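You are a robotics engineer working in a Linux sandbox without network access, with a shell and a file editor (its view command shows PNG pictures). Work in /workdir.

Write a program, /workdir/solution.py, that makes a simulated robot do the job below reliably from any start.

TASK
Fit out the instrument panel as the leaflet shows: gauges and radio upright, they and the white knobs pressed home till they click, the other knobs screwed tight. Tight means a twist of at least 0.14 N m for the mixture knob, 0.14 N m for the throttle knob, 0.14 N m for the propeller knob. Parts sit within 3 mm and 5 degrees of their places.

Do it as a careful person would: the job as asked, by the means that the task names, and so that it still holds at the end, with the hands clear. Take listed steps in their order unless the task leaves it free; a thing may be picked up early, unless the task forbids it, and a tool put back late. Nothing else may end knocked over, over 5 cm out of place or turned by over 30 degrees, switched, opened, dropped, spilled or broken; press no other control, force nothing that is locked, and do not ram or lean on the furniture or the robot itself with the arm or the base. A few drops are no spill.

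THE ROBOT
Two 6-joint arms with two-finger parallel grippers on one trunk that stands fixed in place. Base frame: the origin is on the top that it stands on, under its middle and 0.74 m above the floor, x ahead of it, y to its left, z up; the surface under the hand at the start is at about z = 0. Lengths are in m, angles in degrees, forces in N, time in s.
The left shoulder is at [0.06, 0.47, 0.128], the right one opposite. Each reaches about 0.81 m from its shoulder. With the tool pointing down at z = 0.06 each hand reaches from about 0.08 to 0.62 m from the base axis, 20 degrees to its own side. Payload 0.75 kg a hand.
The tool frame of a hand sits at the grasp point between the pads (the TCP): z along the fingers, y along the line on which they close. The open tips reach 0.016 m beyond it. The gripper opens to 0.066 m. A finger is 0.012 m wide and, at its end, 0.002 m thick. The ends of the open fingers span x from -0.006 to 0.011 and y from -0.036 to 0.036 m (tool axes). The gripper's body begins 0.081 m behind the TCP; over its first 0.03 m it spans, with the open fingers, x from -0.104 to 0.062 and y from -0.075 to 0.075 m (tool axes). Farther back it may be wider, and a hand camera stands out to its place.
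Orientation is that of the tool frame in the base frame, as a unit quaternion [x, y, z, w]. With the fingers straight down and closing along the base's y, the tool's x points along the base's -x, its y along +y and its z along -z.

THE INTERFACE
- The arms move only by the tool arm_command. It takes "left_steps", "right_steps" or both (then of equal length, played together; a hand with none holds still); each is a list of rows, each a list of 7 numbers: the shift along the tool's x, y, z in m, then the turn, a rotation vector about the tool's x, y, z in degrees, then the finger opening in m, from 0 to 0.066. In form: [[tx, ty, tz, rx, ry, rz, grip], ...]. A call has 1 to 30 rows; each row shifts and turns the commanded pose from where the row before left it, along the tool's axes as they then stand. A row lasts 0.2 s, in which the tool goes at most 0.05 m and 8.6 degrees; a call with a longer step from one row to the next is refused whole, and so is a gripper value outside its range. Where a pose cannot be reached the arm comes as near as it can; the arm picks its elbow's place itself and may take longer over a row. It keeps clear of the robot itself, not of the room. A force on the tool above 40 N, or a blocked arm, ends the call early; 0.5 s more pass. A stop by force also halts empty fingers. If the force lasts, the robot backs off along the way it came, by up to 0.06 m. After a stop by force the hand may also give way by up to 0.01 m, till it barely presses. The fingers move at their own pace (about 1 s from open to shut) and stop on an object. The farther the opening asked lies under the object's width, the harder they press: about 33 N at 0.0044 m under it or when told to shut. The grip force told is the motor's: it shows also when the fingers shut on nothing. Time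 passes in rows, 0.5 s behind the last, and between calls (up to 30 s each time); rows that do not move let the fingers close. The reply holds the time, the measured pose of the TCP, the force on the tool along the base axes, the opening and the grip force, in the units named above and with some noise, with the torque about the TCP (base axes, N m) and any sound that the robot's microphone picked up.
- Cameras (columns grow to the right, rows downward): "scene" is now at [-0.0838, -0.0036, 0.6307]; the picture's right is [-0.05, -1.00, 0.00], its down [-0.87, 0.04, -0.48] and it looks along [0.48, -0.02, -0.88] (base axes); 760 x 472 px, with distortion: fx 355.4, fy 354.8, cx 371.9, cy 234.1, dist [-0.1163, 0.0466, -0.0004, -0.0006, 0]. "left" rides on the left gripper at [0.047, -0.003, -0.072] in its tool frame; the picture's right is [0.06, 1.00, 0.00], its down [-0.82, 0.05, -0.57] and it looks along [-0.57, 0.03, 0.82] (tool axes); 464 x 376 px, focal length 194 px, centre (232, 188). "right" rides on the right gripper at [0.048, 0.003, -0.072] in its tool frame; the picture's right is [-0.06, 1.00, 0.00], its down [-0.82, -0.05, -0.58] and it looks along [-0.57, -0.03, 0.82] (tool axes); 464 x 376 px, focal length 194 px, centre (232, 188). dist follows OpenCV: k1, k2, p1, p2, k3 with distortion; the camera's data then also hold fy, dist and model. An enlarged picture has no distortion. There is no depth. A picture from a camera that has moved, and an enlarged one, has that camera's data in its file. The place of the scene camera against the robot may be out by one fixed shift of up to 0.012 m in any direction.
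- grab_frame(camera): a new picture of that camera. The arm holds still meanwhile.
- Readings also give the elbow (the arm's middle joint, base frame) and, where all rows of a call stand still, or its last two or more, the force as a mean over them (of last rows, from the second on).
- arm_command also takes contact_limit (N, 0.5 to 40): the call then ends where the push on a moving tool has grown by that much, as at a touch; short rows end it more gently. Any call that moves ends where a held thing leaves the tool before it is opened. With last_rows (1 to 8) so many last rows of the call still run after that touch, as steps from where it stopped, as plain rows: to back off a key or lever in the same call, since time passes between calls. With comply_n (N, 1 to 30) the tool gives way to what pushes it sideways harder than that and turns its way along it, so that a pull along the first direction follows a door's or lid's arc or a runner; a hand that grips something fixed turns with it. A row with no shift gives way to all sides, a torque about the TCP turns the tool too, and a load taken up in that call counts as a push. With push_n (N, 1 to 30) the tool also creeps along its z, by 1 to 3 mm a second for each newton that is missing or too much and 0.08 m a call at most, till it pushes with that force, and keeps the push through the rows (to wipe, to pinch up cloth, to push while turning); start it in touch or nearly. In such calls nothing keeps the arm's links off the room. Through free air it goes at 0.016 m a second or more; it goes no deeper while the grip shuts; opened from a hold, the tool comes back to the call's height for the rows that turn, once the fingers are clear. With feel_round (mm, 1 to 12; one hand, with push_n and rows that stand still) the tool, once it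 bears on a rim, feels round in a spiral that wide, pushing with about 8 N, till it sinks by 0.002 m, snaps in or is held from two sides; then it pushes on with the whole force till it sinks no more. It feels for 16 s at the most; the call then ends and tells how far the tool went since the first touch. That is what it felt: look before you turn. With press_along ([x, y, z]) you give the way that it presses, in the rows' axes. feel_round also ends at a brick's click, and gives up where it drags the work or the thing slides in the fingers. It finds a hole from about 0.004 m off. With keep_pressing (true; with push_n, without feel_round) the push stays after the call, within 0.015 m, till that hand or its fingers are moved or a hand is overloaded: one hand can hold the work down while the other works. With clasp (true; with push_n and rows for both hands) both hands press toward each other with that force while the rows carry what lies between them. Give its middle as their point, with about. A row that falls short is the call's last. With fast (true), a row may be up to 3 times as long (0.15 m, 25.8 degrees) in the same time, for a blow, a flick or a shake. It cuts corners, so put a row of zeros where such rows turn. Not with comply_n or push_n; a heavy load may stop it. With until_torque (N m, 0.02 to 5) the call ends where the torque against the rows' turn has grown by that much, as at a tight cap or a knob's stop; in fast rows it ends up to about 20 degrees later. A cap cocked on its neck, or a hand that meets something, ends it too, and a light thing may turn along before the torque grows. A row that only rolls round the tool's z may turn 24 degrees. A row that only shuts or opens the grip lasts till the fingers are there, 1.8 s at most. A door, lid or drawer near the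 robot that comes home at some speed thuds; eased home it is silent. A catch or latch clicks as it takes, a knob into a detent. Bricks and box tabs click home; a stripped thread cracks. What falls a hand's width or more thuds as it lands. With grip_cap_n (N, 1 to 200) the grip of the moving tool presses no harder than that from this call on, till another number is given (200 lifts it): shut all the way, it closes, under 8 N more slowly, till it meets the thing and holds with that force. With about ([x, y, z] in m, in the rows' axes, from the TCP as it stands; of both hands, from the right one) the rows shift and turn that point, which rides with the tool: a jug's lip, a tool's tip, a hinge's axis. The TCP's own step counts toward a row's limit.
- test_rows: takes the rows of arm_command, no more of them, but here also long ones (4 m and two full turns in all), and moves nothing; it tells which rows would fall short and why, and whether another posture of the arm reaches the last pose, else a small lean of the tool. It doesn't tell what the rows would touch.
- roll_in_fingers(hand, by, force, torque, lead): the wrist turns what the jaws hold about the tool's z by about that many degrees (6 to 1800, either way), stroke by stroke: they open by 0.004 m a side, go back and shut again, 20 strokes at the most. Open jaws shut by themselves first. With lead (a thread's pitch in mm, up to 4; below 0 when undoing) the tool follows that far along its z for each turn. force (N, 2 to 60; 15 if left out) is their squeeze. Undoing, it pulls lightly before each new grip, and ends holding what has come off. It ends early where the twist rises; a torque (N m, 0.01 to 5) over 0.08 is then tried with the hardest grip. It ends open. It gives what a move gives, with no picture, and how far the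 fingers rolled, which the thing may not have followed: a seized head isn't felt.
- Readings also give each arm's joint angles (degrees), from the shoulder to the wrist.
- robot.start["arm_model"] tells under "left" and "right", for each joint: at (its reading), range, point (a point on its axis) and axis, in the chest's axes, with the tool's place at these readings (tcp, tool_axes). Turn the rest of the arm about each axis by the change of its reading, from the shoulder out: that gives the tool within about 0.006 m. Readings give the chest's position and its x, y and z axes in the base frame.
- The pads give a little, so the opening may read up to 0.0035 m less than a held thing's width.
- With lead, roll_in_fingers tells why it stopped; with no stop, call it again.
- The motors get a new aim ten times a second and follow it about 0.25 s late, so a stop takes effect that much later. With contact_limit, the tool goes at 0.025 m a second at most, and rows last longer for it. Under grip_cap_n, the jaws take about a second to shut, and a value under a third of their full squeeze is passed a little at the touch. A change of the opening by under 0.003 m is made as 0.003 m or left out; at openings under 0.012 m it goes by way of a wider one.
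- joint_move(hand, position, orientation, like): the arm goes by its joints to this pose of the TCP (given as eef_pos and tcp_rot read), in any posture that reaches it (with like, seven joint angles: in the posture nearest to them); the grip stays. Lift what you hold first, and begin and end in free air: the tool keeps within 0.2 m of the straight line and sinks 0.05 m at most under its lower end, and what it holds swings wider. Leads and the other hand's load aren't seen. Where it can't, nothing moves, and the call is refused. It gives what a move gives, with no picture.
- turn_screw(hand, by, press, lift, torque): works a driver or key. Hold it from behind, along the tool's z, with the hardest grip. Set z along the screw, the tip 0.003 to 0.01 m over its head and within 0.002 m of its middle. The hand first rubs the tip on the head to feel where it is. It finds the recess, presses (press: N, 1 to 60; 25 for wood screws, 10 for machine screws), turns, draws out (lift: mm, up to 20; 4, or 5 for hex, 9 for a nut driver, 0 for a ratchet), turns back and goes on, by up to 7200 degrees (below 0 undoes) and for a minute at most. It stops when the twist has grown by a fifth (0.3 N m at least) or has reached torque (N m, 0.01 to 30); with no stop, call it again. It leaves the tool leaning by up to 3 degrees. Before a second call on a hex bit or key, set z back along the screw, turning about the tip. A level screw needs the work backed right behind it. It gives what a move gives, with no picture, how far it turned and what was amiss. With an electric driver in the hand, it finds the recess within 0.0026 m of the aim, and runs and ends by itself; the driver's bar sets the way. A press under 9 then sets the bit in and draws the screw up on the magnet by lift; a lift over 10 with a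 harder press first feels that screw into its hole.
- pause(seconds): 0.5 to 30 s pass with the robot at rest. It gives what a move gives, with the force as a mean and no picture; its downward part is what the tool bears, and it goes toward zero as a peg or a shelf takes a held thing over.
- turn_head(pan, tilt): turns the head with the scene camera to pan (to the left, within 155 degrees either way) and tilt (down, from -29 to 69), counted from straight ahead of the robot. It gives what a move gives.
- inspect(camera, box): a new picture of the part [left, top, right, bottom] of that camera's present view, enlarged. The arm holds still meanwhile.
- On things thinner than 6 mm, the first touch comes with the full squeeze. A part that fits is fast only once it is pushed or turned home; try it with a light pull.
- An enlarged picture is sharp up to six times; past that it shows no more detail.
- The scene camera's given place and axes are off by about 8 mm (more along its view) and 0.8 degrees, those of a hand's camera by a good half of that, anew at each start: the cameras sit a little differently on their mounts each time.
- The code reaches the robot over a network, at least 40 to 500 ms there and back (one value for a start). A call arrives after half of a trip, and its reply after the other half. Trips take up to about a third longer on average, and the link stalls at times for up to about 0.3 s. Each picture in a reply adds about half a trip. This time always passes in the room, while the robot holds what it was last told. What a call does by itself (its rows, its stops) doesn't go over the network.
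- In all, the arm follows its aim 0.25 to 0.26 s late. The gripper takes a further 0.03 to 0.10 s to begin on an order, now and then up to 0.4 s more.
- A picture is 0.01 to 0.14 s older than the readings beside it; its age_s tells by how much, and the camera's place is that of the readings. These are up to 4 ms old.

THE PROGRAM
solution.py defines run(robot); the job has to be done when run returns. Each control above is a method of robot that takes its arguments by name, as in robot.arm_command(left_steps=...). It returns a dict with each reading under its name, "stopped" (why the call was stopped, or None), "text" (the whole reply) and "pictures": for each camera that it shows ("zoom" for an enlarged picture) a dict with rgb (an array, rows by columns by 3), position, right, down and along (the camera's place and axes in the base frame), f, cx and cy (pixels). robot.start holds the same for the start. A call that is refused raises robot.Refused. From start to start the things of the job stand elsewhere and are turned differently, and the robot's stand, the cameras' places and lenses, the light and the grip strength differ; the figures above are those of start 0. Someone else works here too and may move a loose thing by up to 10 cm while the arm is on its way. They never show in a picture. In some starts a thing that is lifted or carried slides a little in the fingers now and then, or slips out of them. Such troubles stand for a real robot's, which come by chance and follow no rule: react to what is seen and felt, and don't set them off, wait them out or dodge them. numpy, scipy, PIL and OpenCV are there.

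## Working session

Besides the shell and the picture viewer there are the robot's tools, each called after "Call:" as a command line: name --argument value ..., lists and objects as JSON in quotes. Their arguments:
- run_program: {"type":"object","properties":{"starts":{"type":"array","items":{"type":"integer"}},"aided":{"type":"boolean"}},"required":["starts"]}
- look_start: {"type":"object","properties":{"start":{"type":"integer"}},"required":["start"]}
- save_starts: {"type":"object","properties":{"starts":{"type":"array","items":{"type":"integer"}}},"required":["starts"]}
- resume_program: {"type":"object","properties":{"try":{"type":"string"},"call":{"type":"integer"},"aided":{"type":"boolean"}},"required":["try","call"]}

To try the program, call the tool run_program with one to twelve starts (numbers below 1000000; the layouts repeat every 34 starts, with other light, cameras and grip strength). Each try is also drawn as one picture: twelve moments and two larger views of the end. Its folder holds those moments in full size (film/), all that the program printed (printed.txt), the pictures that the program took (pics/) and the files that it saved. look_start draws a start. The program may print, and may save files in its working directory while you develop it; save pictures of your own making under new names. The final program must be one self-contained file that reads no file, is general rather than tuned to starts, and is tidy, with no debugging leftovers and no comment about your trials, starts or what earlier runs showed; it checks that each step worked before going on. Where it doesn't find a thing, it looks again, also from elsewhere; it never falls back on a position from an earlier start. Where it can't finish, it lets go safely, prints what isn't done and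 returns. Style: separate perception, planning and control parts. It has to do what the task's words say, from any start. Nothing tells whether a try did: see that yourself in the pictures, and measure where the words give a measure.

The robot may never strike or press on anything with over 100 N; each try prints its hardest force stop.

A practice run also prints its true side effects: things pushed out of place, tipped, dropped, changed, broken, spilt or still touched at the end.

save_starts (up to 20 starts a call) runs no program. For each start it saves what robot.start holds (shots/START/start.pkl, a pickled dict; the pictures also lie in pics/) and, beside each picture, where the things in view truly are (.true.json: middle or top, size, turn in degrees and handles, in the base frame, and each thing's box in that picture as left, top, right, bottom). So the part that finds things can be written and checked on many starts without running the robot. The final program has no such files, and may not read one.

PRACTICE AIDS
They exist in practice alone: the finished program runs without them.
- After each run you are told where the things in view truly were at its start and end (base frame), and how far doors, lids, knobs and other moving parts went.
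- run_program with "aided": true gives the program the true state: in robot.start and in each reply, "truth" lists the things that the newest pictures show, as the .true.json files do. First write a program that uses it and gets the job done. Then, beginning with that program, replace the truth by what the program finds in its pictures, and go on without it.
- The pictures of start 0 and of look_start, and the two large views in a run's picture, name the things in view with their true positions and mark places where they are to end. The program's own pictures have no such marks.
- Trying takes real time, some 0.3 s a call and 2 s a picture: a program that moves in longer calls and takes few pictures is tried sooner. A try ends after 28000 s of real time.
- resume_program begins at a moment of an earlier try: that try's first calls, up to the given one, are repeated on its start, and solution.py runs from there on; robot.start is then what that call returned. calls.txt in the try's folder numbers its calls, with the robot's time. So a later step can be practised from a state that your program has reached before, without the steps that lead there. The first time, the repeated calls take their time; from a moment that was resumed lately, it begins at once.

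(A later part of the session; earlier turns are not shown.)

View /workdir/tmp/m.png

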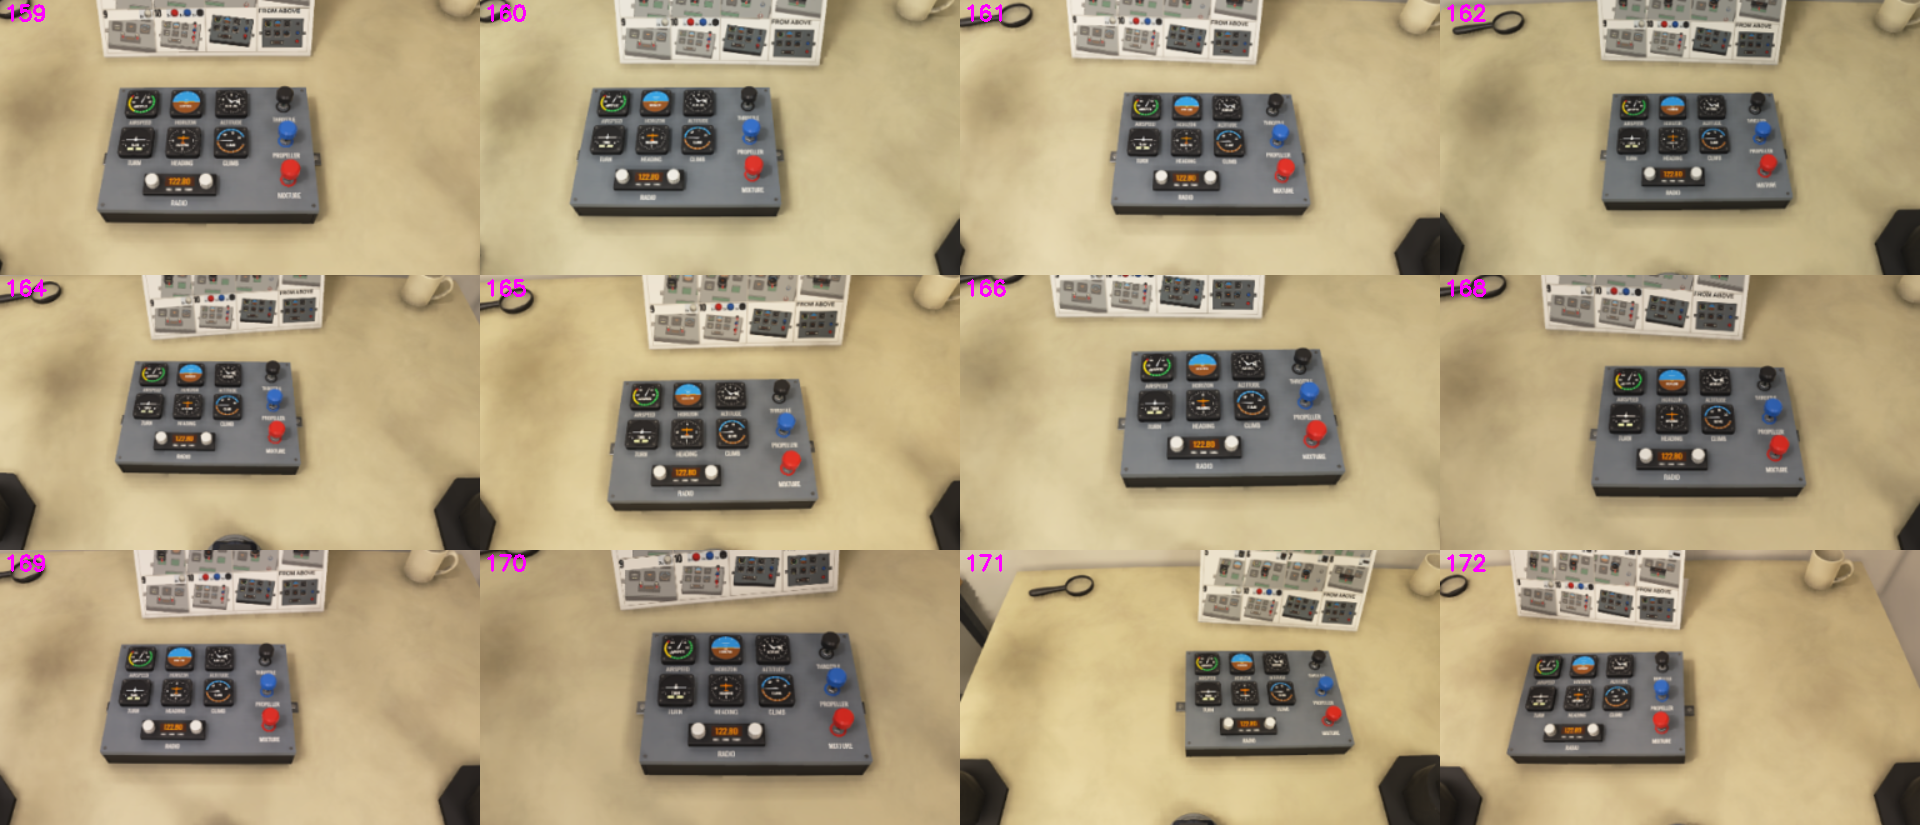

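Call:
run_program --starts '[173,174,209,176,177,178,281,180,181,182,183,184]'

```text
start 173: the program ran to its end; ended at 1027 s after 681 calls; force stops 4, the hardest at 40 N; side effects: none; picture: runs/045_start173/film.png
truly, at the start (base frame, m): airspeed gauge middle [0.445, 0.124, 0.017], turned -47.0 degrees; horizon gauge middle [0.028, -0.096, 0.023], turned 88.0 degrees; altitude gauge middle [0.322, 0.198, 0.02], turned -150.0 degrees; turn gauge middle [0.501, 0.266, 0.018], turned -104.0 degrees; heading gauge middle [0.135, 0.175, 0.021], turned -135.0 degrees; climb gauge middle [0.294, 0.292, 0.015], turned 7.0 degrees; radio module middle [0.251, -0.615, 0.016], turned 58.0 degrees; radio knob middle [0.063, -0.159, 0.007], turned 71.0 degrees; radio knob middle [0.139, -0.318, 0.007], turned 172.0 degrees; mixture knob middle [0.456, -0.232, 0.01], turned 108.0 degrees; throttle knob middle [0.347, -0.486, 0.01], turned -14.0 degrees; propeller knob middle [0.268, -0.391, 0.01], turned -41.0 degrees; magnifying glass middle [0.69, 0.38, 0.009], turned -78.0 degrees
truly, at the end (base frame, m): airspeed gauge middle [0.366, -0.032, 0.047], turned -90.0 degrees; horizon gauge middle [0.366, -0.108, 0.041], turned -90.0 degrees; altitude gauge middle [0.366, -0.184, 0.044], turned -90.0 degrees; turn gauge middle [0.288, -0.032, 0.045], turned -90.0 degrees; heading gauge middle [0.288, -0.108, 0.042], turned -90.0 degrees; climb gauge middle [0.288, -0.184, 0.048], turned -91.0 degrees; radio module middle [0.212, -0.108, 0.049], turned -90.0 degrees; radio knob middle [0.212, -0.068, 0.07], turned 141.0 degrees; radio knob middle [0.212, -0.148, 0.07], turned -63.0 degrees; mixture knob middle [0.224, -0.272, 0.084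], turned -113.0 degrees; throttle knob middle [0.364, -0.272, 0.084], turned 122.0 degrees; propeller knob middle [0.294, -0.272, 0.084], turned 97.0 degrees
Trouble: the airspeed gauge is not where the hand expects it
Fitted the airspeed gauge
Fitted the horizon gauge
Fitted the altitude gauge
Fitted the turn gauge
Fitted the heading gauge
Fitted the climb gauge
Fitted the radio
Fitted the volume knob
Fitted the tuning knob
Fitted the mixture knob
Fitted the propeller knob
Fitted the throttle knob

start 174: the program ran to its end; ended at 873 s after 644 calls; force stops 1, the hardest at 40 N; side effects: none; picture: runs/045_start174/film.png
truly, at the start (base frame, m): airspeed gauge middle [0.382, 0.288, 0.017], turned 134.0 degrees; horizon gauge middle [0.223, 0.311, 0.023], turned 70.0 degrees; altitude gauge middle [0.413, 0.455, 0.02], turned -32.0 degrees; turn gauge middle [0.545, 0.312, 0.018], turned -26.0 degrees; heading gauge middle [0.279, 0.456, 0.021], turned -145.0 degrees; climb gauge middle [0.108, 0.28, 0.015], turned -80.0 degrees; radio module middle [0.196, -0.347, 0.016], turned 83.0 degrees; radio knob middle [0.394, -0.17, 0.007], turned 45.0 degrees; radio knob middle [0.312, -0.225, 0.007], turned -78.0 degrees; mixture knob middle [0.451, -0.098, 0.01], turned -129.0 degrees; throttle knob middle [0.479, -0.15, 0.01], turned 23.0 degrees; propeller knob middle [0.178, -0.189, 0.01], turned -165.0 degrees; leaflet middle [0.633, -0.001, 0.133], turned -83.0 degrees
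truly, at the end (base frame, m): airspeed gauge middle [0.366, 0.168, 0.047], turned -90.0 degrees; horizon gauge middle [0.366, 0.092, 0.041], turned -90.0 degrees; altitude gauge middle [0.366, 0.016, 0.044], turned -90.0 degrees; turn gauge middle [0.288, 0.168, 0.045], turned -90.0 degrees; heading gauge middle [0.288, 0.092, 0.042], turned -90.0 degrees; climb gauge middle [0.288, 0.016, 0.048], turned -90.0 degrees; radio module middle [0.212, 0.092, 0.049], turned -90.0 degrees; radio knob middle [0.212, 0.052, 0.07], turned 106.0 degrees; radio knob middle [0.212, 0.132, 0.07], turned 64.0 degrees; mixture knob middle [0.224, -0.072, 0.084], turned 48.0 degrees; throttle knob middle [0.364, -0.072, 0.084], turned 154.0 degrees; propeller knob middle [0.294, -0.072, 0.084], turned -108.0 degrees
Fitted the airspeed gauge
Fitted the horizon gauge
Trouble: the altitude gauge is not where the hand expects it
Fitted the altitude gauge
Fitted the turn gauge
Fitted the heading gauge
Fitted the climb gauge
Fitted the radio
Fitted the volume knob
Fitted the tuning knob
Fitted the mixture knob
Fitted the propeller knob
Fitted the throttle knob

start 209: the program ran to its end; ended at 1535 s after 886 calls; force stops 0; side effects: none; picture: runs/045_start209/film.png
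truly, at the start (base frame, m): airspeed gauge middle [0.463, 0.02, 0.017], turned 7.0 degrees; horizon gauge middle [0.304, 0.523, 0.023], turned -5.0 degrees; altitude gauge middle [0.264, 0.322, 0.02], turned 137.0 degrees; turn gauge middle [0.122, 0.223, 0.018], turned -92.0 degrees; heading gauge middle [0.241, 0.439, 0.021], turned -167.0 degrees; climb gauge middle [0.594, 0.328, 0.015], turned -17.0 degrees; radio module middle [0.163, -0.246, 0.016], turned -129.0 degrees; radio knob middle [0.083, -0.332, 0.007], turned -118.0 degrees; radio knob middle [0.289, -0.242, 0.007], turned 126.0 degrees; mixture knob middle [0.327, -0.359, 0.01], turned -57.0 degrees; throttle knob middle [0.258, -0.332, 0.01], turned 53.0 degrees; propeller knob middle [0.491, -0.146, 0.01], turned -167.0 degrees; leaflet middle [0.636, 0.054, 0.133], turned -86.0 degrees
truly, at the end (base frame, m): airspeed gauge middle [0.366, 0.168, 0.047], turned -90.0 degrees; horizon gauge middle [0.366, 0.092, 0.041], turned -90.0 degrees; altitude gauge middle [0.366, 0.016, 0.044], turned -90.0 degrees; turn gauge middle [0.288, 0.168, 0.045], turned -90.0 degrees; heading gauge middle [0.288, 0.092, 0.042], turned -90.0 degrees; climb gauge middle [0.488, 0.358, 0.015], turned 166.0 degrees; radio module middle [0.212, 0.092, 0.049], turned -90.0 degrees; radio knob middle [0.212, 0.052, 0.07], turned 147.0 degrees; radio knob middle [0.212, 0.132, 0.07], turned -43.0 degrees; mixture knob middle [0.224, -0.072, 0.084], turned 79.0 degrees; throttle knob middle [0.364, -0.072, 0.084], turned 176.0 degrees; propeller knob middle [0.294, -0.072, 0.084], turned -84.0 degrees
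Fitted the airspeed gauge
Fitted the horizon gauge
Fitted the altitude gauge
Trouble: the turn gauge is not where the hand expects it
Fitted the turn gauge
Fitted the heading gauge
Trouble: the fingers do not hold the climb gauge
Trouble: the climb gauge is nowhere to be seen
Trouble: the climb gauge is nowhere to be seen
Trouble: the climb gauge is nowhere to be seen
Trouble: the climb gauge is nowhere to be seen
Not done: the climb gauge: the climb gauge is nowhere to be seen
Fitted the radio
Fitted the volume knob
Fitted the tuning knob
Fitted the mixture knob
Fitted the propeller knob
Fitted the throttle knob

start 176: the program ran to its end; ended at 1101 s after 730 calls; force stops 2, the hardest at 40 N; side effects: none; picture: runs/045_start176/film.png
truly, at the start (base frame, m): airspeed gauge middle [0.271, 0.369, 0.017], turned 106.0 degrees; horizon gauge middle [0.444, 0.327, 0.023], turned -124.0 degrees; altitude gauge middle [0.388, 0.412, 0.02], turned -77.0 degrees; turn gauge middle [0.333, 0.238, 0.018], turned -105.0 degrees; heading gauge middle [0.149, 0.286, 0.021], turned 101.0 degrees; climb gauge middle [0.242, 0.278, 0.015], turned 46.0 degrees; radio module middle [0.385, -0.382, 0.016], turned -120.0 degrees; radio knob middle [0.448, -0.065, 0.007], turned 109.0 degrees; radio knob middle [0.551, -0.294, 0.007], turned -134.0 degrees; mixture knob middle [0.149, -0.22, 0.01], turned -161.0 degrees; throttle knob middle [0.387, -0.266, 0.01], turned -70.0 degrees; propeller knob middle [0.125, 0.021, 0.01], turned 28.0 degrees; leaflet middle [0.606, 0.041, 0.133], turned -92.0 degrees
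truly, at the end (base frame, m): airspeed gauge middle [0.366, 0.118, 0.047], turned -90.0 degrees; horizon gauge middle [0.366, 0.042, 0.041], turned -90.0 degrees; altitude gauge middle [0.366, -0.034, 0.044], turned -90.0 degrees; turn gauge middle [0.288, 0.118, 0.045], turned -90.0 degrees; heading gauge middle [0.288, 0.042, 0.042], turned -90.0 degrees; climb gauge middle [0.288, -0.034, 0.048], turned -90.0 degrees; radio module middle [0.212, 0.042, 0.049], turned -90.0 degrees; radio knob middle [0.212, 0.082, 0.07], turned -12.0 degrees; radio knob middle [0.212, 0.002, 0.07], turned -20.0 degrees; mixture knob middle [0.224, -0.122, 0.084], turned -76.0 degrees; throttle knob middle [0.364, -0.122, 0.084], turned 32.0 degrees; propeller knob middle [0.294, -0.122, 0.084], turned -178.0 degrees
Fitted the airspeed gauge
Fitted the horizon gauge
Fitted the altitude gauge
Fitted the turn gauge
Fitted the heading gauge
Fitted the climb gauge
Fitted the radio
Fitted the volume knob
Fitted the tuning knob
Fitted the mixture knob
Fitted the propeller knob
Fitted the throttle knob

start 177: the program ran to its end; ended at 954 s after 624 calls; force stops 3, the hardest at 40 N; side effects: none; picture: runs/045_start177/film.png
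truly, at the start (base frame, m): airspeed gauge middle [0.462, 0.311, 0.017], turned -56.0 degrees; horizon gauge middle [0.041, 0.114, 0.023], turned 74.0 degrees; altitude gauge middle [0.497, 0.141, 0.02], turned -98.0 degrees; turn gauge middle [0.185, 0.3, 0.018], turned -135.0 degrees; heading gauge middle [0.22, 0.417, 0.021], turned 146.0 degrees; climb gauge middle [0.297, 0.171, 0.015], turned -69.0 degrees; radio module middle [0.101, -0.237, 0.016], turned -174.0 degrees; radio knob middle [0.399, -0.268, 0.007], turned -163.0 degrees; radio knob middle [0.273, -0.274, 0.007], turned 97.0 degrees; mixture knob middle [0.367, -0.477, 0.01], turned -152.0 degrees; throttle knob middle [0.163, -0.313, 0.01], turned -122.0 degrees; propeller knob middle [0.201, -0.379, 0.01], turned 134.0 degrees; leaflet middle [0.6, -0.12, 0.133], turned -91.0 degrees
truly, at the end (base frame, m): airspeed gauge middle [0.366, 0.068, 0.047], turned -90.0 degrees; horizon gauge middle [0.366, -0.008, 0.041], turned -90.0 degrees; altitude gauge middle [0.366, -0.084, 0.044], turned -90.0 degrees; turn gauge middle [0.288, 0.068, 0.045], turned -90.0 degrees; heading gauge middle [0.288, -0.008, 0.042], turned -90.0 degrees; climb gauge middle [0.288, -0.084, 0.048], turned -90.0 degrees; radio module middle [0.212, -0.008, 0.049], turned -90.0 degrees; radio knob middle [0.212, 0.032, 0.07], turned -89.0 degrees; radio knob middle [0.212, -0.048, 0.07], turned -25.0 degrees; mixture knob middle [0.224, -0.172, 0.084], turned 4.0 degrees; throttle knob middle [0.364, -0.172, 0.084], turned -47.0 degrees; propeller knob middle [0.294, -0.172, 0.084], turned -88.0 degrees
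Fitted the airspeed gauge
Fitted the horizon gauge
Fitted the altitude gauge
Fitted the turn gauge
Fitted the heading gauge
Fitted the climb gauge
Fitted the radio
Fitted the volume knob
Fitted the tuning knob
Fitted the mixture knob
Fitted the propeller knob
Fitted the throttle knob

start 178: the program ran to its end; ended at 1064 s after 706 calls; force stops 2, the hardest at 40 N; side effects: none; picture: runs/045_start178/film.png
truly, at the start (base frame, m): airspeed gauge middle [0.136, 0.018, 0.017], turned 143.0 degrees; horizon gauge middle [0.475, 0.296, 0.023], turned 179.0 degrees; altitude gauge middle [0.458, 0.063, 0.02], turned 174.0 degrees; turn gauge middle [0.366, 0.193, 0.018], turned -26.0 degrees; heading gauge middle [0.14, 0.338, 0.021], turned 124.0 degrees; climb gauge middle [0.237, 0.186, 0.015], turned 13.0 degrees; radio module middle [0.406, -0.438, 0.016], turned 53.0 degrees; radio knob middle [0.322, -0.38, 0.007], turned 106.0 degrees; radio knob middle [0.449, -0.281, 0.007], turned -158.0 degrees; mixture knob middle [0.028, -0.149, 0.01], turned -83.0 degrees; throttle knob middle [0.249, -0.272, 0.01], turned -166.0 degrees; propeller knob middle [0.383, -0.256, 0.01], turned -136.0 degrees; leaflet middle [0.632, -0.059, 0.133], turned -92.0 degrees; mug middle [0.69, -0.61, 0.048], turned -110.0 degrees
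truly, at the end (base frame, m): airspeed gauge middle [0.366, 0.068, 0.047], turned -90.0 degrees; horizon gauge middle [0.366, -0.008, 0.041], turned -90.0 degrees; altitude gauge middle [0.366, -0.084, 0.044], turned -90.0 degrees; turn gauge middle [0.288, 0.068, 0.045], turned -90.0 degrees; heading gauge middle [0.288, -0.008, 0.042], turned -90.0 degrees; climb gauge middle [0.288, -0.084, 0.048], turned -90.0 degrees; radio module middle [0.212, -0.008, 0.049], turned -90.0 degrees; radio knob middle [0.212, 0.032, 0.07], turned 59.0 degrees; radio knob middle [0.212, -0.048, 0.07], turned -21.0 degrees; mixture knob middle [0.224, -0.172, 0.084], turned -22.0 degrees; throttle knob middle [0.364, -0.172, 0.084], turned 67.0 degrees; propeller knob middle [0.294, -0.172, 0.084], turned -84.0 degrees
Fitted the airspeed gauge
Fitted the horizon gauge
Fitted the altitude gauge
Fitted the turn gauge
Trouble: the heading gauge is not where the hand expects it
Fitted the heading gauge
Fitted the climb gauge
Fitted the radio
Fitted the volume knob
Fitted the tuning knob
Trouble: the fingers do not hold the mixture knob
Fitted the mixture knob
Fitted the propeller knob
Fitted the throttle knob

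start 281: the program ran to its end; ended at 1219 s after 780 calls; force stops 3, the hardest at 40 N; side effects: none; picture: runs/045_start281/film.png
truly, at the start (base frame, m): airspeed gauge middle [0.266, 0.384, 0.017], turned -149.0 degrees; horizon gauge middle [0.117, 0.18, 0.023], turned -62.0 degrees; altitude gauge middle [0.474, -0.049, 0.02], turned -115.0 degrees; turn gauge middle [0.497, 0.283, 0.018], turned 96.0 degrees; heading gauge middle [0.129, 0.298, 0.021], turned 87.0 degrees; climb gauge middle [0.219, 0.186, 0.015], turned -76.0 degrees; radio module middle [0.515, -0.335, 0.016], turned -178.0 degrees; radio knob middle [0.054, -0.232, 0.007], turned 97.0 degrees; radio knob middle [0.036, -0.354, 0.007], turned 43.0 degrees; mixture knob middle [0.083, -0.028, 0.01], turned 92.0 degrees; throttle knob middle [0.242, -0.354, 0.01], turned -39.0 degrees; propeller knob middle [0.187, -0.372, 0.01], turned -78.0 degrees; leaflet middle [0.658, -0.031, 0.133], turned -90.0 degrees
truly, at the end (base frame, m): airspeed gauge middle [0.366, 0.068, 0.047], turned -90.0 degrees; horizon gauge middle [0.366, -0.008, 0.041], turned -90.0 degrees; altitude gauge middle [0.366, -0.084, 0.044], turned -90.0 degrees; turn gauge middle [0.288, 0.068, 0.045], turned -90.0 degrees; heading gauge middle [0.288, -0.008, 0.042], turned -90.0 degrees; climb gauge middle [0.288, -0.084, 0.048], turned -90.0 degrees; radio module middle [0.212, -0.008, 0.049], turned -90.0 degrees; radio knob middle [0.212, -0.048, 0.07], turned 162.0 degrees; radio knob middle [0.212, 0.032, 0.07], turned 161.0 degrees; mixture knob middle [0.224, -0.172, 0.084], turned -115.0 degrees; throttle knob middle [0.364, -0.172, 0.084], turned 63.0 degrees; propeller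 knob middle [0.294, -0.172, 0.084], turned 27.0 degrees
Fitted the airspeed gauge
Fitted the horizon gauge
Fitted the altitude gauge
Fitted the turn gauge
Fitted the heading gauge
Fitted the climb gauge
Fitted the radio
Fitted the volume knob
Fitted the tuning knob
Trouble: the fingers do not hold the mixture knob
Fitted the mixture knob
Fitted the propeller knob
Fitted the throttle knob

start 180: the program ran to its end; ended at 1225 s after 715 calls; force stops 0; side effects: none; picture: runs/045_start180/film.png
truly, at the start (base frame, m): airspeed gauge middle [0.517, 0.313, 0.017], turned -71.0 degrees; horizon gauge middle [0.121, -0.025, 0.023], turned 163.0 degrees; altitude gauge middle [0.447, 0.144, 0.02], turned 57.0 degrees; turn gauge middle [0.248, 0.452, 0.018], turned 28.0 degrees; heading gauge middle [0.12, 0.303, 0.021], turned -94.0 degrees; climb gauge middle [0.296, 0.301, 0.015], turned 30.0 degrees; radio module middle [0.235, -0.275, 0.016], turned 153.0 degrees; radio knob middle [0.338, -0.251, 0.007], turned -89.0 degrees; radio knob middle [0.415, -0.216, 0.007], turned -126.0 degrees; mixture knob middle [0.26, -0.443, 0.01], turned 62.0 degrees; throttle knob middle [0.388, -0.407, 0.01], turned -37.0 degrees; propeller knob middle [0.112, -0.158, 0.01], turned 114.0 degrees; leaflet middle [0.616, 0.025, 0.133], turned -84.0 degrees
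truly, at the end (base frame, m): airspeed gauge middle [0.366, 0.118, 0.047], turned -90.0 degrees; horizon gauge middle [0.366, 0.042, 0.041], turned -90.0 degrees; altitude gauge middle [0.366, -0.034, 0.044], turned -90.0 degrees; turn gauge middle [0.288, 0.118, 0.045], turned -90.0 degrees; heading gauge middle [0.288, 0.042, 0.042], turned -90.0 degrees; climb gauge middle [0.288, -0.034, 0.048], turned -90.0 degrees; radio module middle [0.212, 0.042, 0.049], turned -90.0 degrees; radio knob middle [0.212, 0.082, 0.07], turned -121.0 degrees; radio knob middle [0.212, 0.002, 0.07], turned -56.0 degrees; mixture knob middle [0.224, -0.122, 0.084], turned -150.0 degrees; throttle knob middle [0.364, -0.122, 0.084], turned 92.0 degrees; propeller knob middle [0.294, -0.122, 0.084], turned 85.0 degrees
Fitted the airspeed gauge
Fitted the horizon gauge
Fitted the altitude gauge
Fitted the turn gauge
Fitted the heading gauge
Fitted the climb gauge
Trouble: the fingers do not hold the radio
Fitted the radio
Fitted the volume knob
Fitted the tuning knob
Fitted the mixture knob
Fitted the propeller knob
Fitted the throttle knob

start 181: the program ran to its end; ended at 816 s after 624 calls; force stops 1, the hardest at 40 N; side effects: none; picture: runs/045_start181/film.png
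truly, at the start (base frame, m): airspeed gauge middle [0.319, 0.371, 0.017], turned -126.0 degrees; horizon gauge middle [0.099, 0.157, 0.023], turned -18.0 degrees; altitude gauge middle [0.449, 0.385, 0.02], turned -163.0 degrees; turn gauge middle [0.453, 0.269, 0.018], turned -39.0 degrees; heading gauge middle [0.229, 0.31, 0.021], turned -118.0 degrees; climb gauge middle [0.467, 0.027, 0.015], turned 82.0 degrees; radio module middle [0.431, -0.258, 0.016], turned 6.0 degrees; radio knob middle [0.197, -0.156, 0.007], turned 153.0 degrees; radio knob middle [0.451, -0.125, 0.007], turned -39.0 degrees; mixture knob middle [0.268, -0.326, 0.01], turned -124.0 degrees; throttle knob middle [0.457, -0.055, 0.01], turned -87.0 degrees; propeller knob middle [0.11, -0.231, 0.01], turned 25.0 degrees; leaflet middle [0.637, 0.002, 0.133], turned -95.0 degrees
truly, at the end (base frame, m): airspeed gauge middle [0.366, 0.168, 0.047], turned -90.0 degrees; horizon gauge middle [0.366, 0.092, 0.041], turned -90.0 degrees; altitude gauge middle [0.366, 0.016, 0.044], turned -90.0 degrees; turn gauge middle [0.288, 0.168, 0.045], turned -90.0 degrees; heading gauge middle [0.288, 0.092, 0.042], turned -90.0 degrees; climb gauge middle [0.288, 0.016, 0.048], turned -90.0 degrees; radio module middle [0.212, 0.092, 0.049], turned -90.0 degrees; radio knob middle [0.212, 0.052, 0.07], turned 42.0 degrees; radio knob middle [0.212, 0.132, 0.07], turned 170.0 degrees; mixture knob middle [0.224, -0.072, 0.084], turned -1.0 degrees; throttle knob middle [0.364, -0.072, 0.084], turned 69.0 degrees; propeller knob middle [0.294, -0.072, 0.084], turned 97.0 degrees
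Fitted the airspeed gauge
Fitted the horizon gauge
Fitted the altitude gauge
Fitted the turn gauge
Fitted the heading gauge
Fitted the climb gauge
Fitted the radio
Fitted the volume knob
Fitted the tuning knob
Fitted the mixture knob
Fitted the propeller knob
Fitted the throttle knob

start 182: the program ran to its end; ended at 844 s after 644 calls; force stops 3, the hardest at 40 N; side effects: none; picture: runs/045_start182/film.png
truly, at the start (base frame, m): airspeed gauge middle [0.338, 0.393, 0.017], turned -141.0 degrees; horizon gauge middle [0.268, 0.29, 0.023], turned 113.0 degrees; altitude gauge middle [0.25, 0.505, 0.02], turned -65.0 degrees; turn gauge middle [0.161, 0.323, 0.018], turned 175.0 degrees; heading gauge middle [0.063, 0.104, 0.021], turned -96.0 degrees; climb gauge middle [0.527, 0.393, 0.015], turned -160.0 degrees; radio module middle [0.403, -0.233, 0.016], turned -128.0 degrees; radio knob middle [0.429, 0.013, 0.007], turned 100.0 degrees; radio knob middle [0.136, -0.22, 0.007], turned 105.0 degrees; mixture knob middle [0.198, -0.363, 0.01], turned -165.0 degrees; throttle knob middle [0.12, -0.279, 0.01], turned 55.0 degrees; propeller knob middle [0.302, -0.194, 0.01], turned -49.0 degrees; leaflet middle [0.653, 0.026, 0.133], turned -84.0 degrees
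truly, at the end (base frame, m): airspeed gauge middle [0.366, 0.168, 0.047], turned -90.0 degrees; horizon gauge middle [0.366, 0.092, 0.041], turned -90.0 degrees; altitude gauge middle [0.366, 0.016, 0.044], turned -90.0 degrees; turn gauge middle [0.288, 0.168, 0.045], turned -90.0 degrees; heading gauge middle [0.288, 0.092, 0.042], turned -90.0 degrees; climb gauge middle [0.288, 0.016, 0.048], turned -90.0 degrees; radio module middle [0.212, 0.092, 0.049], turned -90.0 degrees; radio knob middle [0.212, 0.052, 0.07], turned 128.0 degrees; radio knob middle [0.212, 0.132, 0.07], turned 40.0 degrees; mixture knob middle [0.224, -0.072, 0.084], turned -50.0 degrees; throttle knob middle [0.364, -0.072, 0.084], turned 121.0 degrees; propeller knob middle [0.294, -0.072, 0.084], turned 47.0 degrees
Fitted the airspeed gauge
Fitted the horizon gauge
Fitted the altitude gauge
Fitted the turn gauge
Fitted the heading gauge
Fitted the climb gauge
Fitted the radio
Fitted the volume knob
Fitted the tuning knob
Fitted the mixture knob
Fitted the propeller knob
Fitted the throttle knob

start 183: the program ran to its end; ended at 1349 s after 916 calls; force stops 6, the hardest at 40 N; side effects: none; picture: runs/045_start183/film.png
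truly, at the start (base frame, m): airspeed gauge middle [0.458, 0.204, 0.017], turned -170.0 degrees; horizon gauge middle [0.253, 0.323, 0.023], turned -73.0 degrees; altitude gauge middle [0.136, 0.319, 0.02], turned -111.0 degrees; turn gauge middle [0.372, 0.285, 0.018], turned -18.0 degrees; heading gauge middle [0.276, 0.48, 0.021], turned 133.0 degrees; climb gauge middle [0.441, 0.414, 0.015], turned 112.0 degrees; radio module middle [0.404, -0.387, 0.016], turned 2.0 degrees; radio knob middle [0.442, 0.114, 0.007], turned -7.0 degrees; radio knob middle [0.356, -0.17, 0.007], turned 21.0 degrees; mixture knob middle [0.203, -0.184, 0.01], turned 59.0 degrees; throttle knob middle [0.262, -0.354, 0.01], turned 84.0 degrees; propeller knob middle [0.436, -0.156, 0.01], turned -143.0 degrees; leaflet middle [0.62, 0.128, 0.133], turned -95.0 degrees
truly, at the end (base frame, m): airspeed gauge middle [0.366, 0.168, 0.047], turned -90.0 degrees; horizon gauge middle [0.366, 0.092, 0.041], turned -90.0 degrees; altitude gauge middle [0.366, 0.016, 0.044], turned -90.0 degrees; turn gauge middle [0.288, 0.168, 0.045], turned -90.0 degrees; heading gauge middle [0.288, 0.092, 0.042], turned -90.0 degrees; climb gauge middle [0.288, 0.016, 0.048], turned -90.0 degrees; radio module middle [0.212, 0.092, 0.049], turned -90.0 degrees; radio knob middle [0.212, 0.052, 0.07], turned -92.0 degrees; radio knob middle [0.212, 0.132, 0.07], turned -123.0 degrees; mixture knob middle [0.224, -0.072, 0.084], turned 155.0 degrees; throttle knob middle [0.364, -0.072, 0.084], turned -151.0 degrees; propeller knob middle [0.294, -0.072, 0.084], turned -93.0 degrees
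Fitted the airspeed gauge
Trouble: the horizon gauge is not where the hand expects it
Fitted the horizon gauge
Trouble: the left arm was stopped on its way
Fitted the altitude gauge
Fitted the turn gauge
Fitted the heading gauge
Trouble: the left arm was stopped on its way
Trouble: the fingers do not hold the climb gauge
Trouble: the climb gauge is not where the hand expects it
Trouble: the fingers do not hold the climb gauge
Fitted the climb gauge
Fitted the radio
Fitted the volume knob
Fitted the tuning knob
Fitted the mixture knob
Fitted the propeller knob
Fitted the throttle knob

start 184: the program ran to its end; ended at 918 s after 683 calls; force stops 1, the hardest at 40 N; side effects: none; picture: runs/045_start184/film.png
truly, at the start (base frame, m): airspeed gauge middle [0.224, 0.314, 0.017], turned -162.0 degrees; horizon gauge middle [0.134, 0.313, 0.023], turned 31.0 degrees; altitude gauge middle [0.577, 0.277, 0.02], turned 140.0 degrees; turn gauge middle [0.463, 0.098, 0.018], turned 96.0 degrees; heading gauge middle [0.1, 0.114, 0.021], turned 39.0 degrees; climb gauge middle [0.474, 0.392, 0.015], turned -132.0 degrees; radio module middle [0.086, -0.213, 0.016], turned -68.0 degrees; radio knob middle [0.246, -0.285, 0.007], turned 33.0 degrees; radio knob middle [0.129, -0.066, 0.007], turned -69.0 degrees; mixture knob middle [0.261, -0.176, 0.01], turned -140.0 degrees; throttle knob middle [0.165, -0.268, 0.01], turned -101.0 degrees; propeller knob middle [0.186, -0.352, 0.01], turned -100.0 degrees; leaflet middle [0.633, -0.001, 0.133], turned -82.0 degrees
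truly, at the end (base frame, m): airspeed gauge middle [0.366, 0.168, 0.047], turned -90.0 degrees; horizon gauge middle [0.366, 0.092, 0.041], turned -90.0 degrees; altitude gauge middle [0.366, 0.016, 0.044], turned -90.0 degrees; turn gauge middle [0.288, 0.168, 0.045], turned -90.0 degrees; heading gauge middle [0.288, 0.092, 0.042], turned -90.0 degrees; climb gauge middle [0.288, 0.016, 0.048], turned -90.0 degrees; radio module middle [0.212, 0.092, 0.049], turned -90.0 degrees; radio knob middle [0.212, 0.132, 0.07], turned -2.0 degrees; radio knob middle [0.212, 0.052, 0.07], turned -54.0 degrees; mixture knob middle [0.224, -0.072, 0.084], turned -68.0 degrees; throttle knob middle [0.364, -0.072, 0.084], turned -23.0 degrees; propeller knob middle [0.294, -0.072, 0.084], turned 6.0 degrees
Fitted the airspeed gauge
Fitted the horizon gauge
Trouble: the altitude gauge is not where the hand expects it
Fitted the altitude gauge
Fitted the turn gauge
Fitted the heading gauge
Fitted the climb gauge
Fitted the radio
Fitted the volume knob
Fitted the tuning knob
Fitted the mixture knob
Fitted the propeller knob
Fitted the throttle knob
```

```bash
cd /workdir; cmp solution.py dev/final_d.py && echo same; cat src/35_finding.py; ls runs/045_start209/pics | grep png | wc -l; grep -n -E "turn_head" runs/045_start209/calls.txt | head -20
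```

```text
same
# ======================================================================================
# Perception: finding things in a picture
# ======================================================================================

def best_match(sight, plane, extent, pitch, patterns, image=None, method=cv2.TM_CCOEFF_NORMED):
    """Where on a frame's xy plane one of several patterns fits best: (score, key, position)."""
    columns, rows = (round(length / pitch) for length in extent)
    flat, _ = sight.flattened(plane, columns, rows, pitch, image)
    results = []
    for key, pattern in patterns.items():
        scores = cv2.matchTemplate(flat, pattern, method)
        _, score, _, (column, row) = cv2.minMaxLoc(scores)
        results.append((score, key, placed(plane, lattice(*scores.shape[::-1], pitch)[row, column])))
    return max(results, key=lambda result: result[0])


def face_match(sight, centre, extent, part, facing=np.eye(4)):
    """The score and the pose of the best place, level with centre, for a part's face that looks along a frame's z."""
    pitch, size, ray = 0.0015, part.FACE_SIZE, centre - sight.frame[:3, 3]
    patterns = {yaw: part.face.tile(0, 0, size, size, pitch, yaw) for yaw in range(0, 360, 10)}
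    # The face's axes as the camera throws them on the level plane.
    plane = pose(centre)
    plane[:3, :2] = facing[:3, :2] - np.outer(ray / ray[2], facing[2, :2])
    score, yaw, position = best_match(sight, plane, np.add(extent, size), pitch, patterns)
    return score, pose(position) @ facing @ turn(Z, yaw)


def find_panel(sight):
    """The panel's rough pose, by its grey plate and its dark openings."""
    pitch, patterns = 0.003, {}
    for yaw in range(-135, -44, 3):
        x, y, _ = np.moveaxis(placed(turn(Z, -yaw), lattice(96, 124, pitch)), -1, 0)
        pattern = np.where((abs(x) < Panel.WIDTH / 2) & (abs(y) < Panel.DEPTH / 2), 0.45, 0.8)
        for name, (middle_x, middle_y, *_) in list(Panel.PLACES.items())[:7]:
            width, depth = Panel.SLOT if name == "radio" else Panel.HOLE
            pattern[(abs(x - middle_x) < width / 2) & (abs(y - middle_y) < depth / 2)] = 0.0
        patterns[yaw] = cv2.GaussianBlur(pattern.astype(np.float32), (0, 0), 1)
    shade = np.log(sight.rgb[..., 0] + 10)
    _, yaw, position = best_match(sight, shift(0.3, 0, Panel.HEIGHT), (0.56, 1.0), pitch, patterns, shade)
    return upright(position, yaw)


def find_leaflet(sight):
    """The middle of the leaflet's foot, with x pointing to its back, by where the table gives way to the paper."""
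    pitch, patterns = 0.004, {}
    for yaw in range(-20, 21, 2):
        x, y, _ = np.moveaxis(placed(turn(Z, -yaw), lattice(48, 120, pitch)), -1, 0)
        paper = (abs(y) < 0.21) & (0 < x) & (x < 0.02)
        around = (abs(y) < 0.24) & (abs(x) < 0.02) & ~paper
        patterns[yaw] = (paper / paper.sum() - around / around.sum()).astype(np.float32)
    score, yaw, position = best_match(sight, shift(0.55), (0.42, 1.2), pitch, patterns,
                                      likeness(sight, "white"), cv2.TM_CCORR)
    return score, upright(position, yaw)


def likeness(sight, colour):
    """How much each pixel looks like that colour and unlike the table, from 0 to 1."""
    if colour not in sight.likenesses:
        pixels = sight.rgb[::3, ::3].reshape(-1, 3) + 1
        red, green, blue = pixels.T
        tan = pixels[(blue < 0.83 * green) & (blue > 0.4 * green) & (red > 0.9 * green) & (red < 1.4 * green)
                     & (green > 70)]
        table = np.median(tan, 0) if len(tan) > 50 else np.array([200.0, 185.0, 130.0])
        red, green, blue = np.moveaxis(np.log((cv2.GaussianBlur(sight.rgb, (0, 0), 0.6) + 4) / table), -1, 0)

        def above(values, threshold, softness):
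            return np.clip(0.5 + (values - threshold) / softness, 0, 1)

        plain = above(-abs(red - blue + 0.2), -0.8, 0.2) * above(green - red, -0.5, 0.2)
        looks = {"black": above(-green, 0.75, 0.3) * plain, "red": above(red - green, 0.45, 0.3),
                 "blue": above(blue - red, 0.95, 0.4), "white": above(blue - red, 0.17, 0.12) * above(blue, 0.05, 0.2)}
        looks["white"] *= 1 - looks["blue"]
        looks["jet"] = above(-green, 1.2, 0.7)
        looks["any"] = np.maximum(above(-green, 0.5, 0.3), above(blue - red, 0.17, 0.12))
        sight.likenesses = {name: image.astype(np.float32) for name, image in looks.items()}
    return sight.likenesses[colour]


def silhouette_matches(sight, centre, extent, postures, colour, corners, patches=()):
    """Scores and poses at which a convex body fills its silhouette with its colour and nothing around it.

    A patch is some points of the body, a colour and what that colour counts for there.
    """
    pitch = 0.004
    spots = (lattice(round(extent[0] / pitch), round(extent[1] / pitch), pitch) + centre).reshape(-1, 3)
    middle = sight.project(spots + placed(postures[0], corners.mean(0)) * Z)[:, None]
    spots = spots[(sight.shows(middle) & (sight.read(likeness(sight, colour), middle) > 0.5))[:, 0]][:4000]
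    if not len(spots):
        return []
    compass = ring(1, 0, 16)[:, :2]
    margin = 0.003 * sight.focal[0] / np.linalg.norm(spots - sight.frame[:3, 3], axis=1)[:, None, None] + 1
    postures = [pose(-placed(posture, corners.mean(0)) * (1, 1, 0)) @ posture for posture in postures]
    scores = np.zeros((len(postures), len(spots)))
    for index, posture in enumerate(postures):
        pixels = sight.project(spots[:, None] + placed(posture, corners))
        rim = np.take_along_axis(pixels, (pixels @ compass.T).argmax(1)[..., None], 1)
        outside, centres = rim + margin * compass, pixels.mean(1, keepdims=True)
        outside, rim = (np.concatenate([p * t + np.roll(p, 1, 1) * (1 - t) for t in (0.25, 0.5, 0.75, 1)], 1)
                        for p in (outside, rim))
        tests = [(0.75 * rim + 0.25 * centres, colour, 0.5), (0.3 * rim + 0.7 * centres, colour, 0.5),
                 (outside, colour, -1)]
        tests += [(sight.project(spots[:, None] + placed(posture, points)), *rest) for points, *rest in patches]
        for probes, look, weight in tests:
            seen, unsure = sight.shows(probes), 0.1 * probes.shape[1]
            filled = (sight.read(likeness(sight, look), probes) * seen).sum(1)
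            scores[index] += weight * (filled + 0.5 * unsure * (weight < 0)) / (seen.sum(1) + unsure)
    matches = []
    for spot in np.argsort(-scores.max(0))[:400]:
        frame = pose(spots[spot]) @ postures[scores[:, spot].argmax()]
        if scores[:, spot].max() > 0.25 and all(gap(frame, other)[0] > 0.025 for _, other in matches):
            matches.append((scores[:, spot].max(), frame))
    return matches


def find_part(part, views, others, guesses=()):
    """The part's most likely pose in some views, or None. A view is a sight and a level patch: centre and extent."""
    matches = []
    for sight, centre, extent in views:
        sight.hide([solid for solid in others if not part.stands_out_over(solid)])
        matches += [(score, frame, sight) for score, frame in part.search(sight, np.array(centre, float), extent)]
        matches += [(0.6, frame, sight) for frame in guesses]
    best = (0.7 + part.LEAST_SHARE, None)
    for score, frame, sight in sorted(matches, key=lambda match: -match[0])[:5]:
        if score > 0.45 and all(solid.distance(frame[:3, 3]) > 0 for solid in others):
            fit = part.best_fit(sight, part.lookalikes(frame), 0.006, part.doubt(frame, 0.005, 6))
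            score += fit.share - 0.15 * min(2, sum(gap(fit.frame, decoy)[0] < 0.02 for decoy in part.decoys))
            if fit.agreeing >= 3 and score > best[0]:
                best = (score, fit.frame)
    return best[1]


def find_askew(part, sight, centres):
    """The pose of a part that lies anyhow near one of some points and shows its face, or None."""
    facings = [np.eye(4)] + [turn(Z, yaw) @ turn(X, lean) for lean, step in ((28, 60), (55, 30), (80, 20))
                             for yaw in range(0, 360, step)]
    matches = [face_match(sight, centre, (0.1, 0.1), part, facing) for centre in centres for facing in facings
               if angle_between(facing[:3, 2], sight.frame[:3, 3] - centre) < 65]
    prints, fits = [feature for feature in part.features if isinstance(feature, Print)], []
    for _, frame in sorted(matches, key=lambda match: -match[0])[:8]:
        for spread in (0.01, 0.003):
            fit = fit_pose([sight], frame, prints, (0.004, 0.002, 0.001), (spread,) * 3 + (1000 * spread,) * 3)
            frame = fit.frame
        if fit.agreeing >= 5 and fit.share > 0.65:
            fits.append(fit)
    return max(fits, key=lambda fit: fit.agreeing).frame if fits else None


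def find_tumbled(gauge, sights, levels):
    """The pose of a gauge that lies on its side or face down, by its outline in several views; or None.

    A level is the middle of a patch, the colour in which the gauge stands out there, and the solids to leave out.
    """
    def fitted(views, frame, reaches):
        return fit_pose(views, frame, gauge.outlines, reaches, level_doubt(frame, 0.005, 8))

    fits = []
    for sight, (centre, colour, others) in itertools.product(sights, levels):
        sight.hide(others)
        matches = sorted(gauge.search_tumbled(sight, centre, (0.26, 0.26), colour), key=lambda match: -match[0])
        sight.hide([])
        fits += [fitted([sight], frame, (0.008, 0.004, 0.002, 0.001)) for score, frame in matches[:6] if score > 0.4]
    fits = sorted(fits, key=lambda fit: -fit.share * min(fit.agreeing, 6))[:10]
    fits = [fitted(sights, fit.frame, (0.004, 0.002, 0.001)) for fit in fits]
    return max((fit for fit in fits if fit.agreeing > 12 and fit.share > 0.6), key=lambda fit: fit.agreeing,
               default=Fit(None, 0, 0, None)).frame
300
5:5 9.8 s turn_head
30:30 65.3 s turn_head
228:228 412.4 s turn_head
277:277 519.0 s turn_head
326:326 624.0 s turn_head
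375:375 729.4 s turn_head
```

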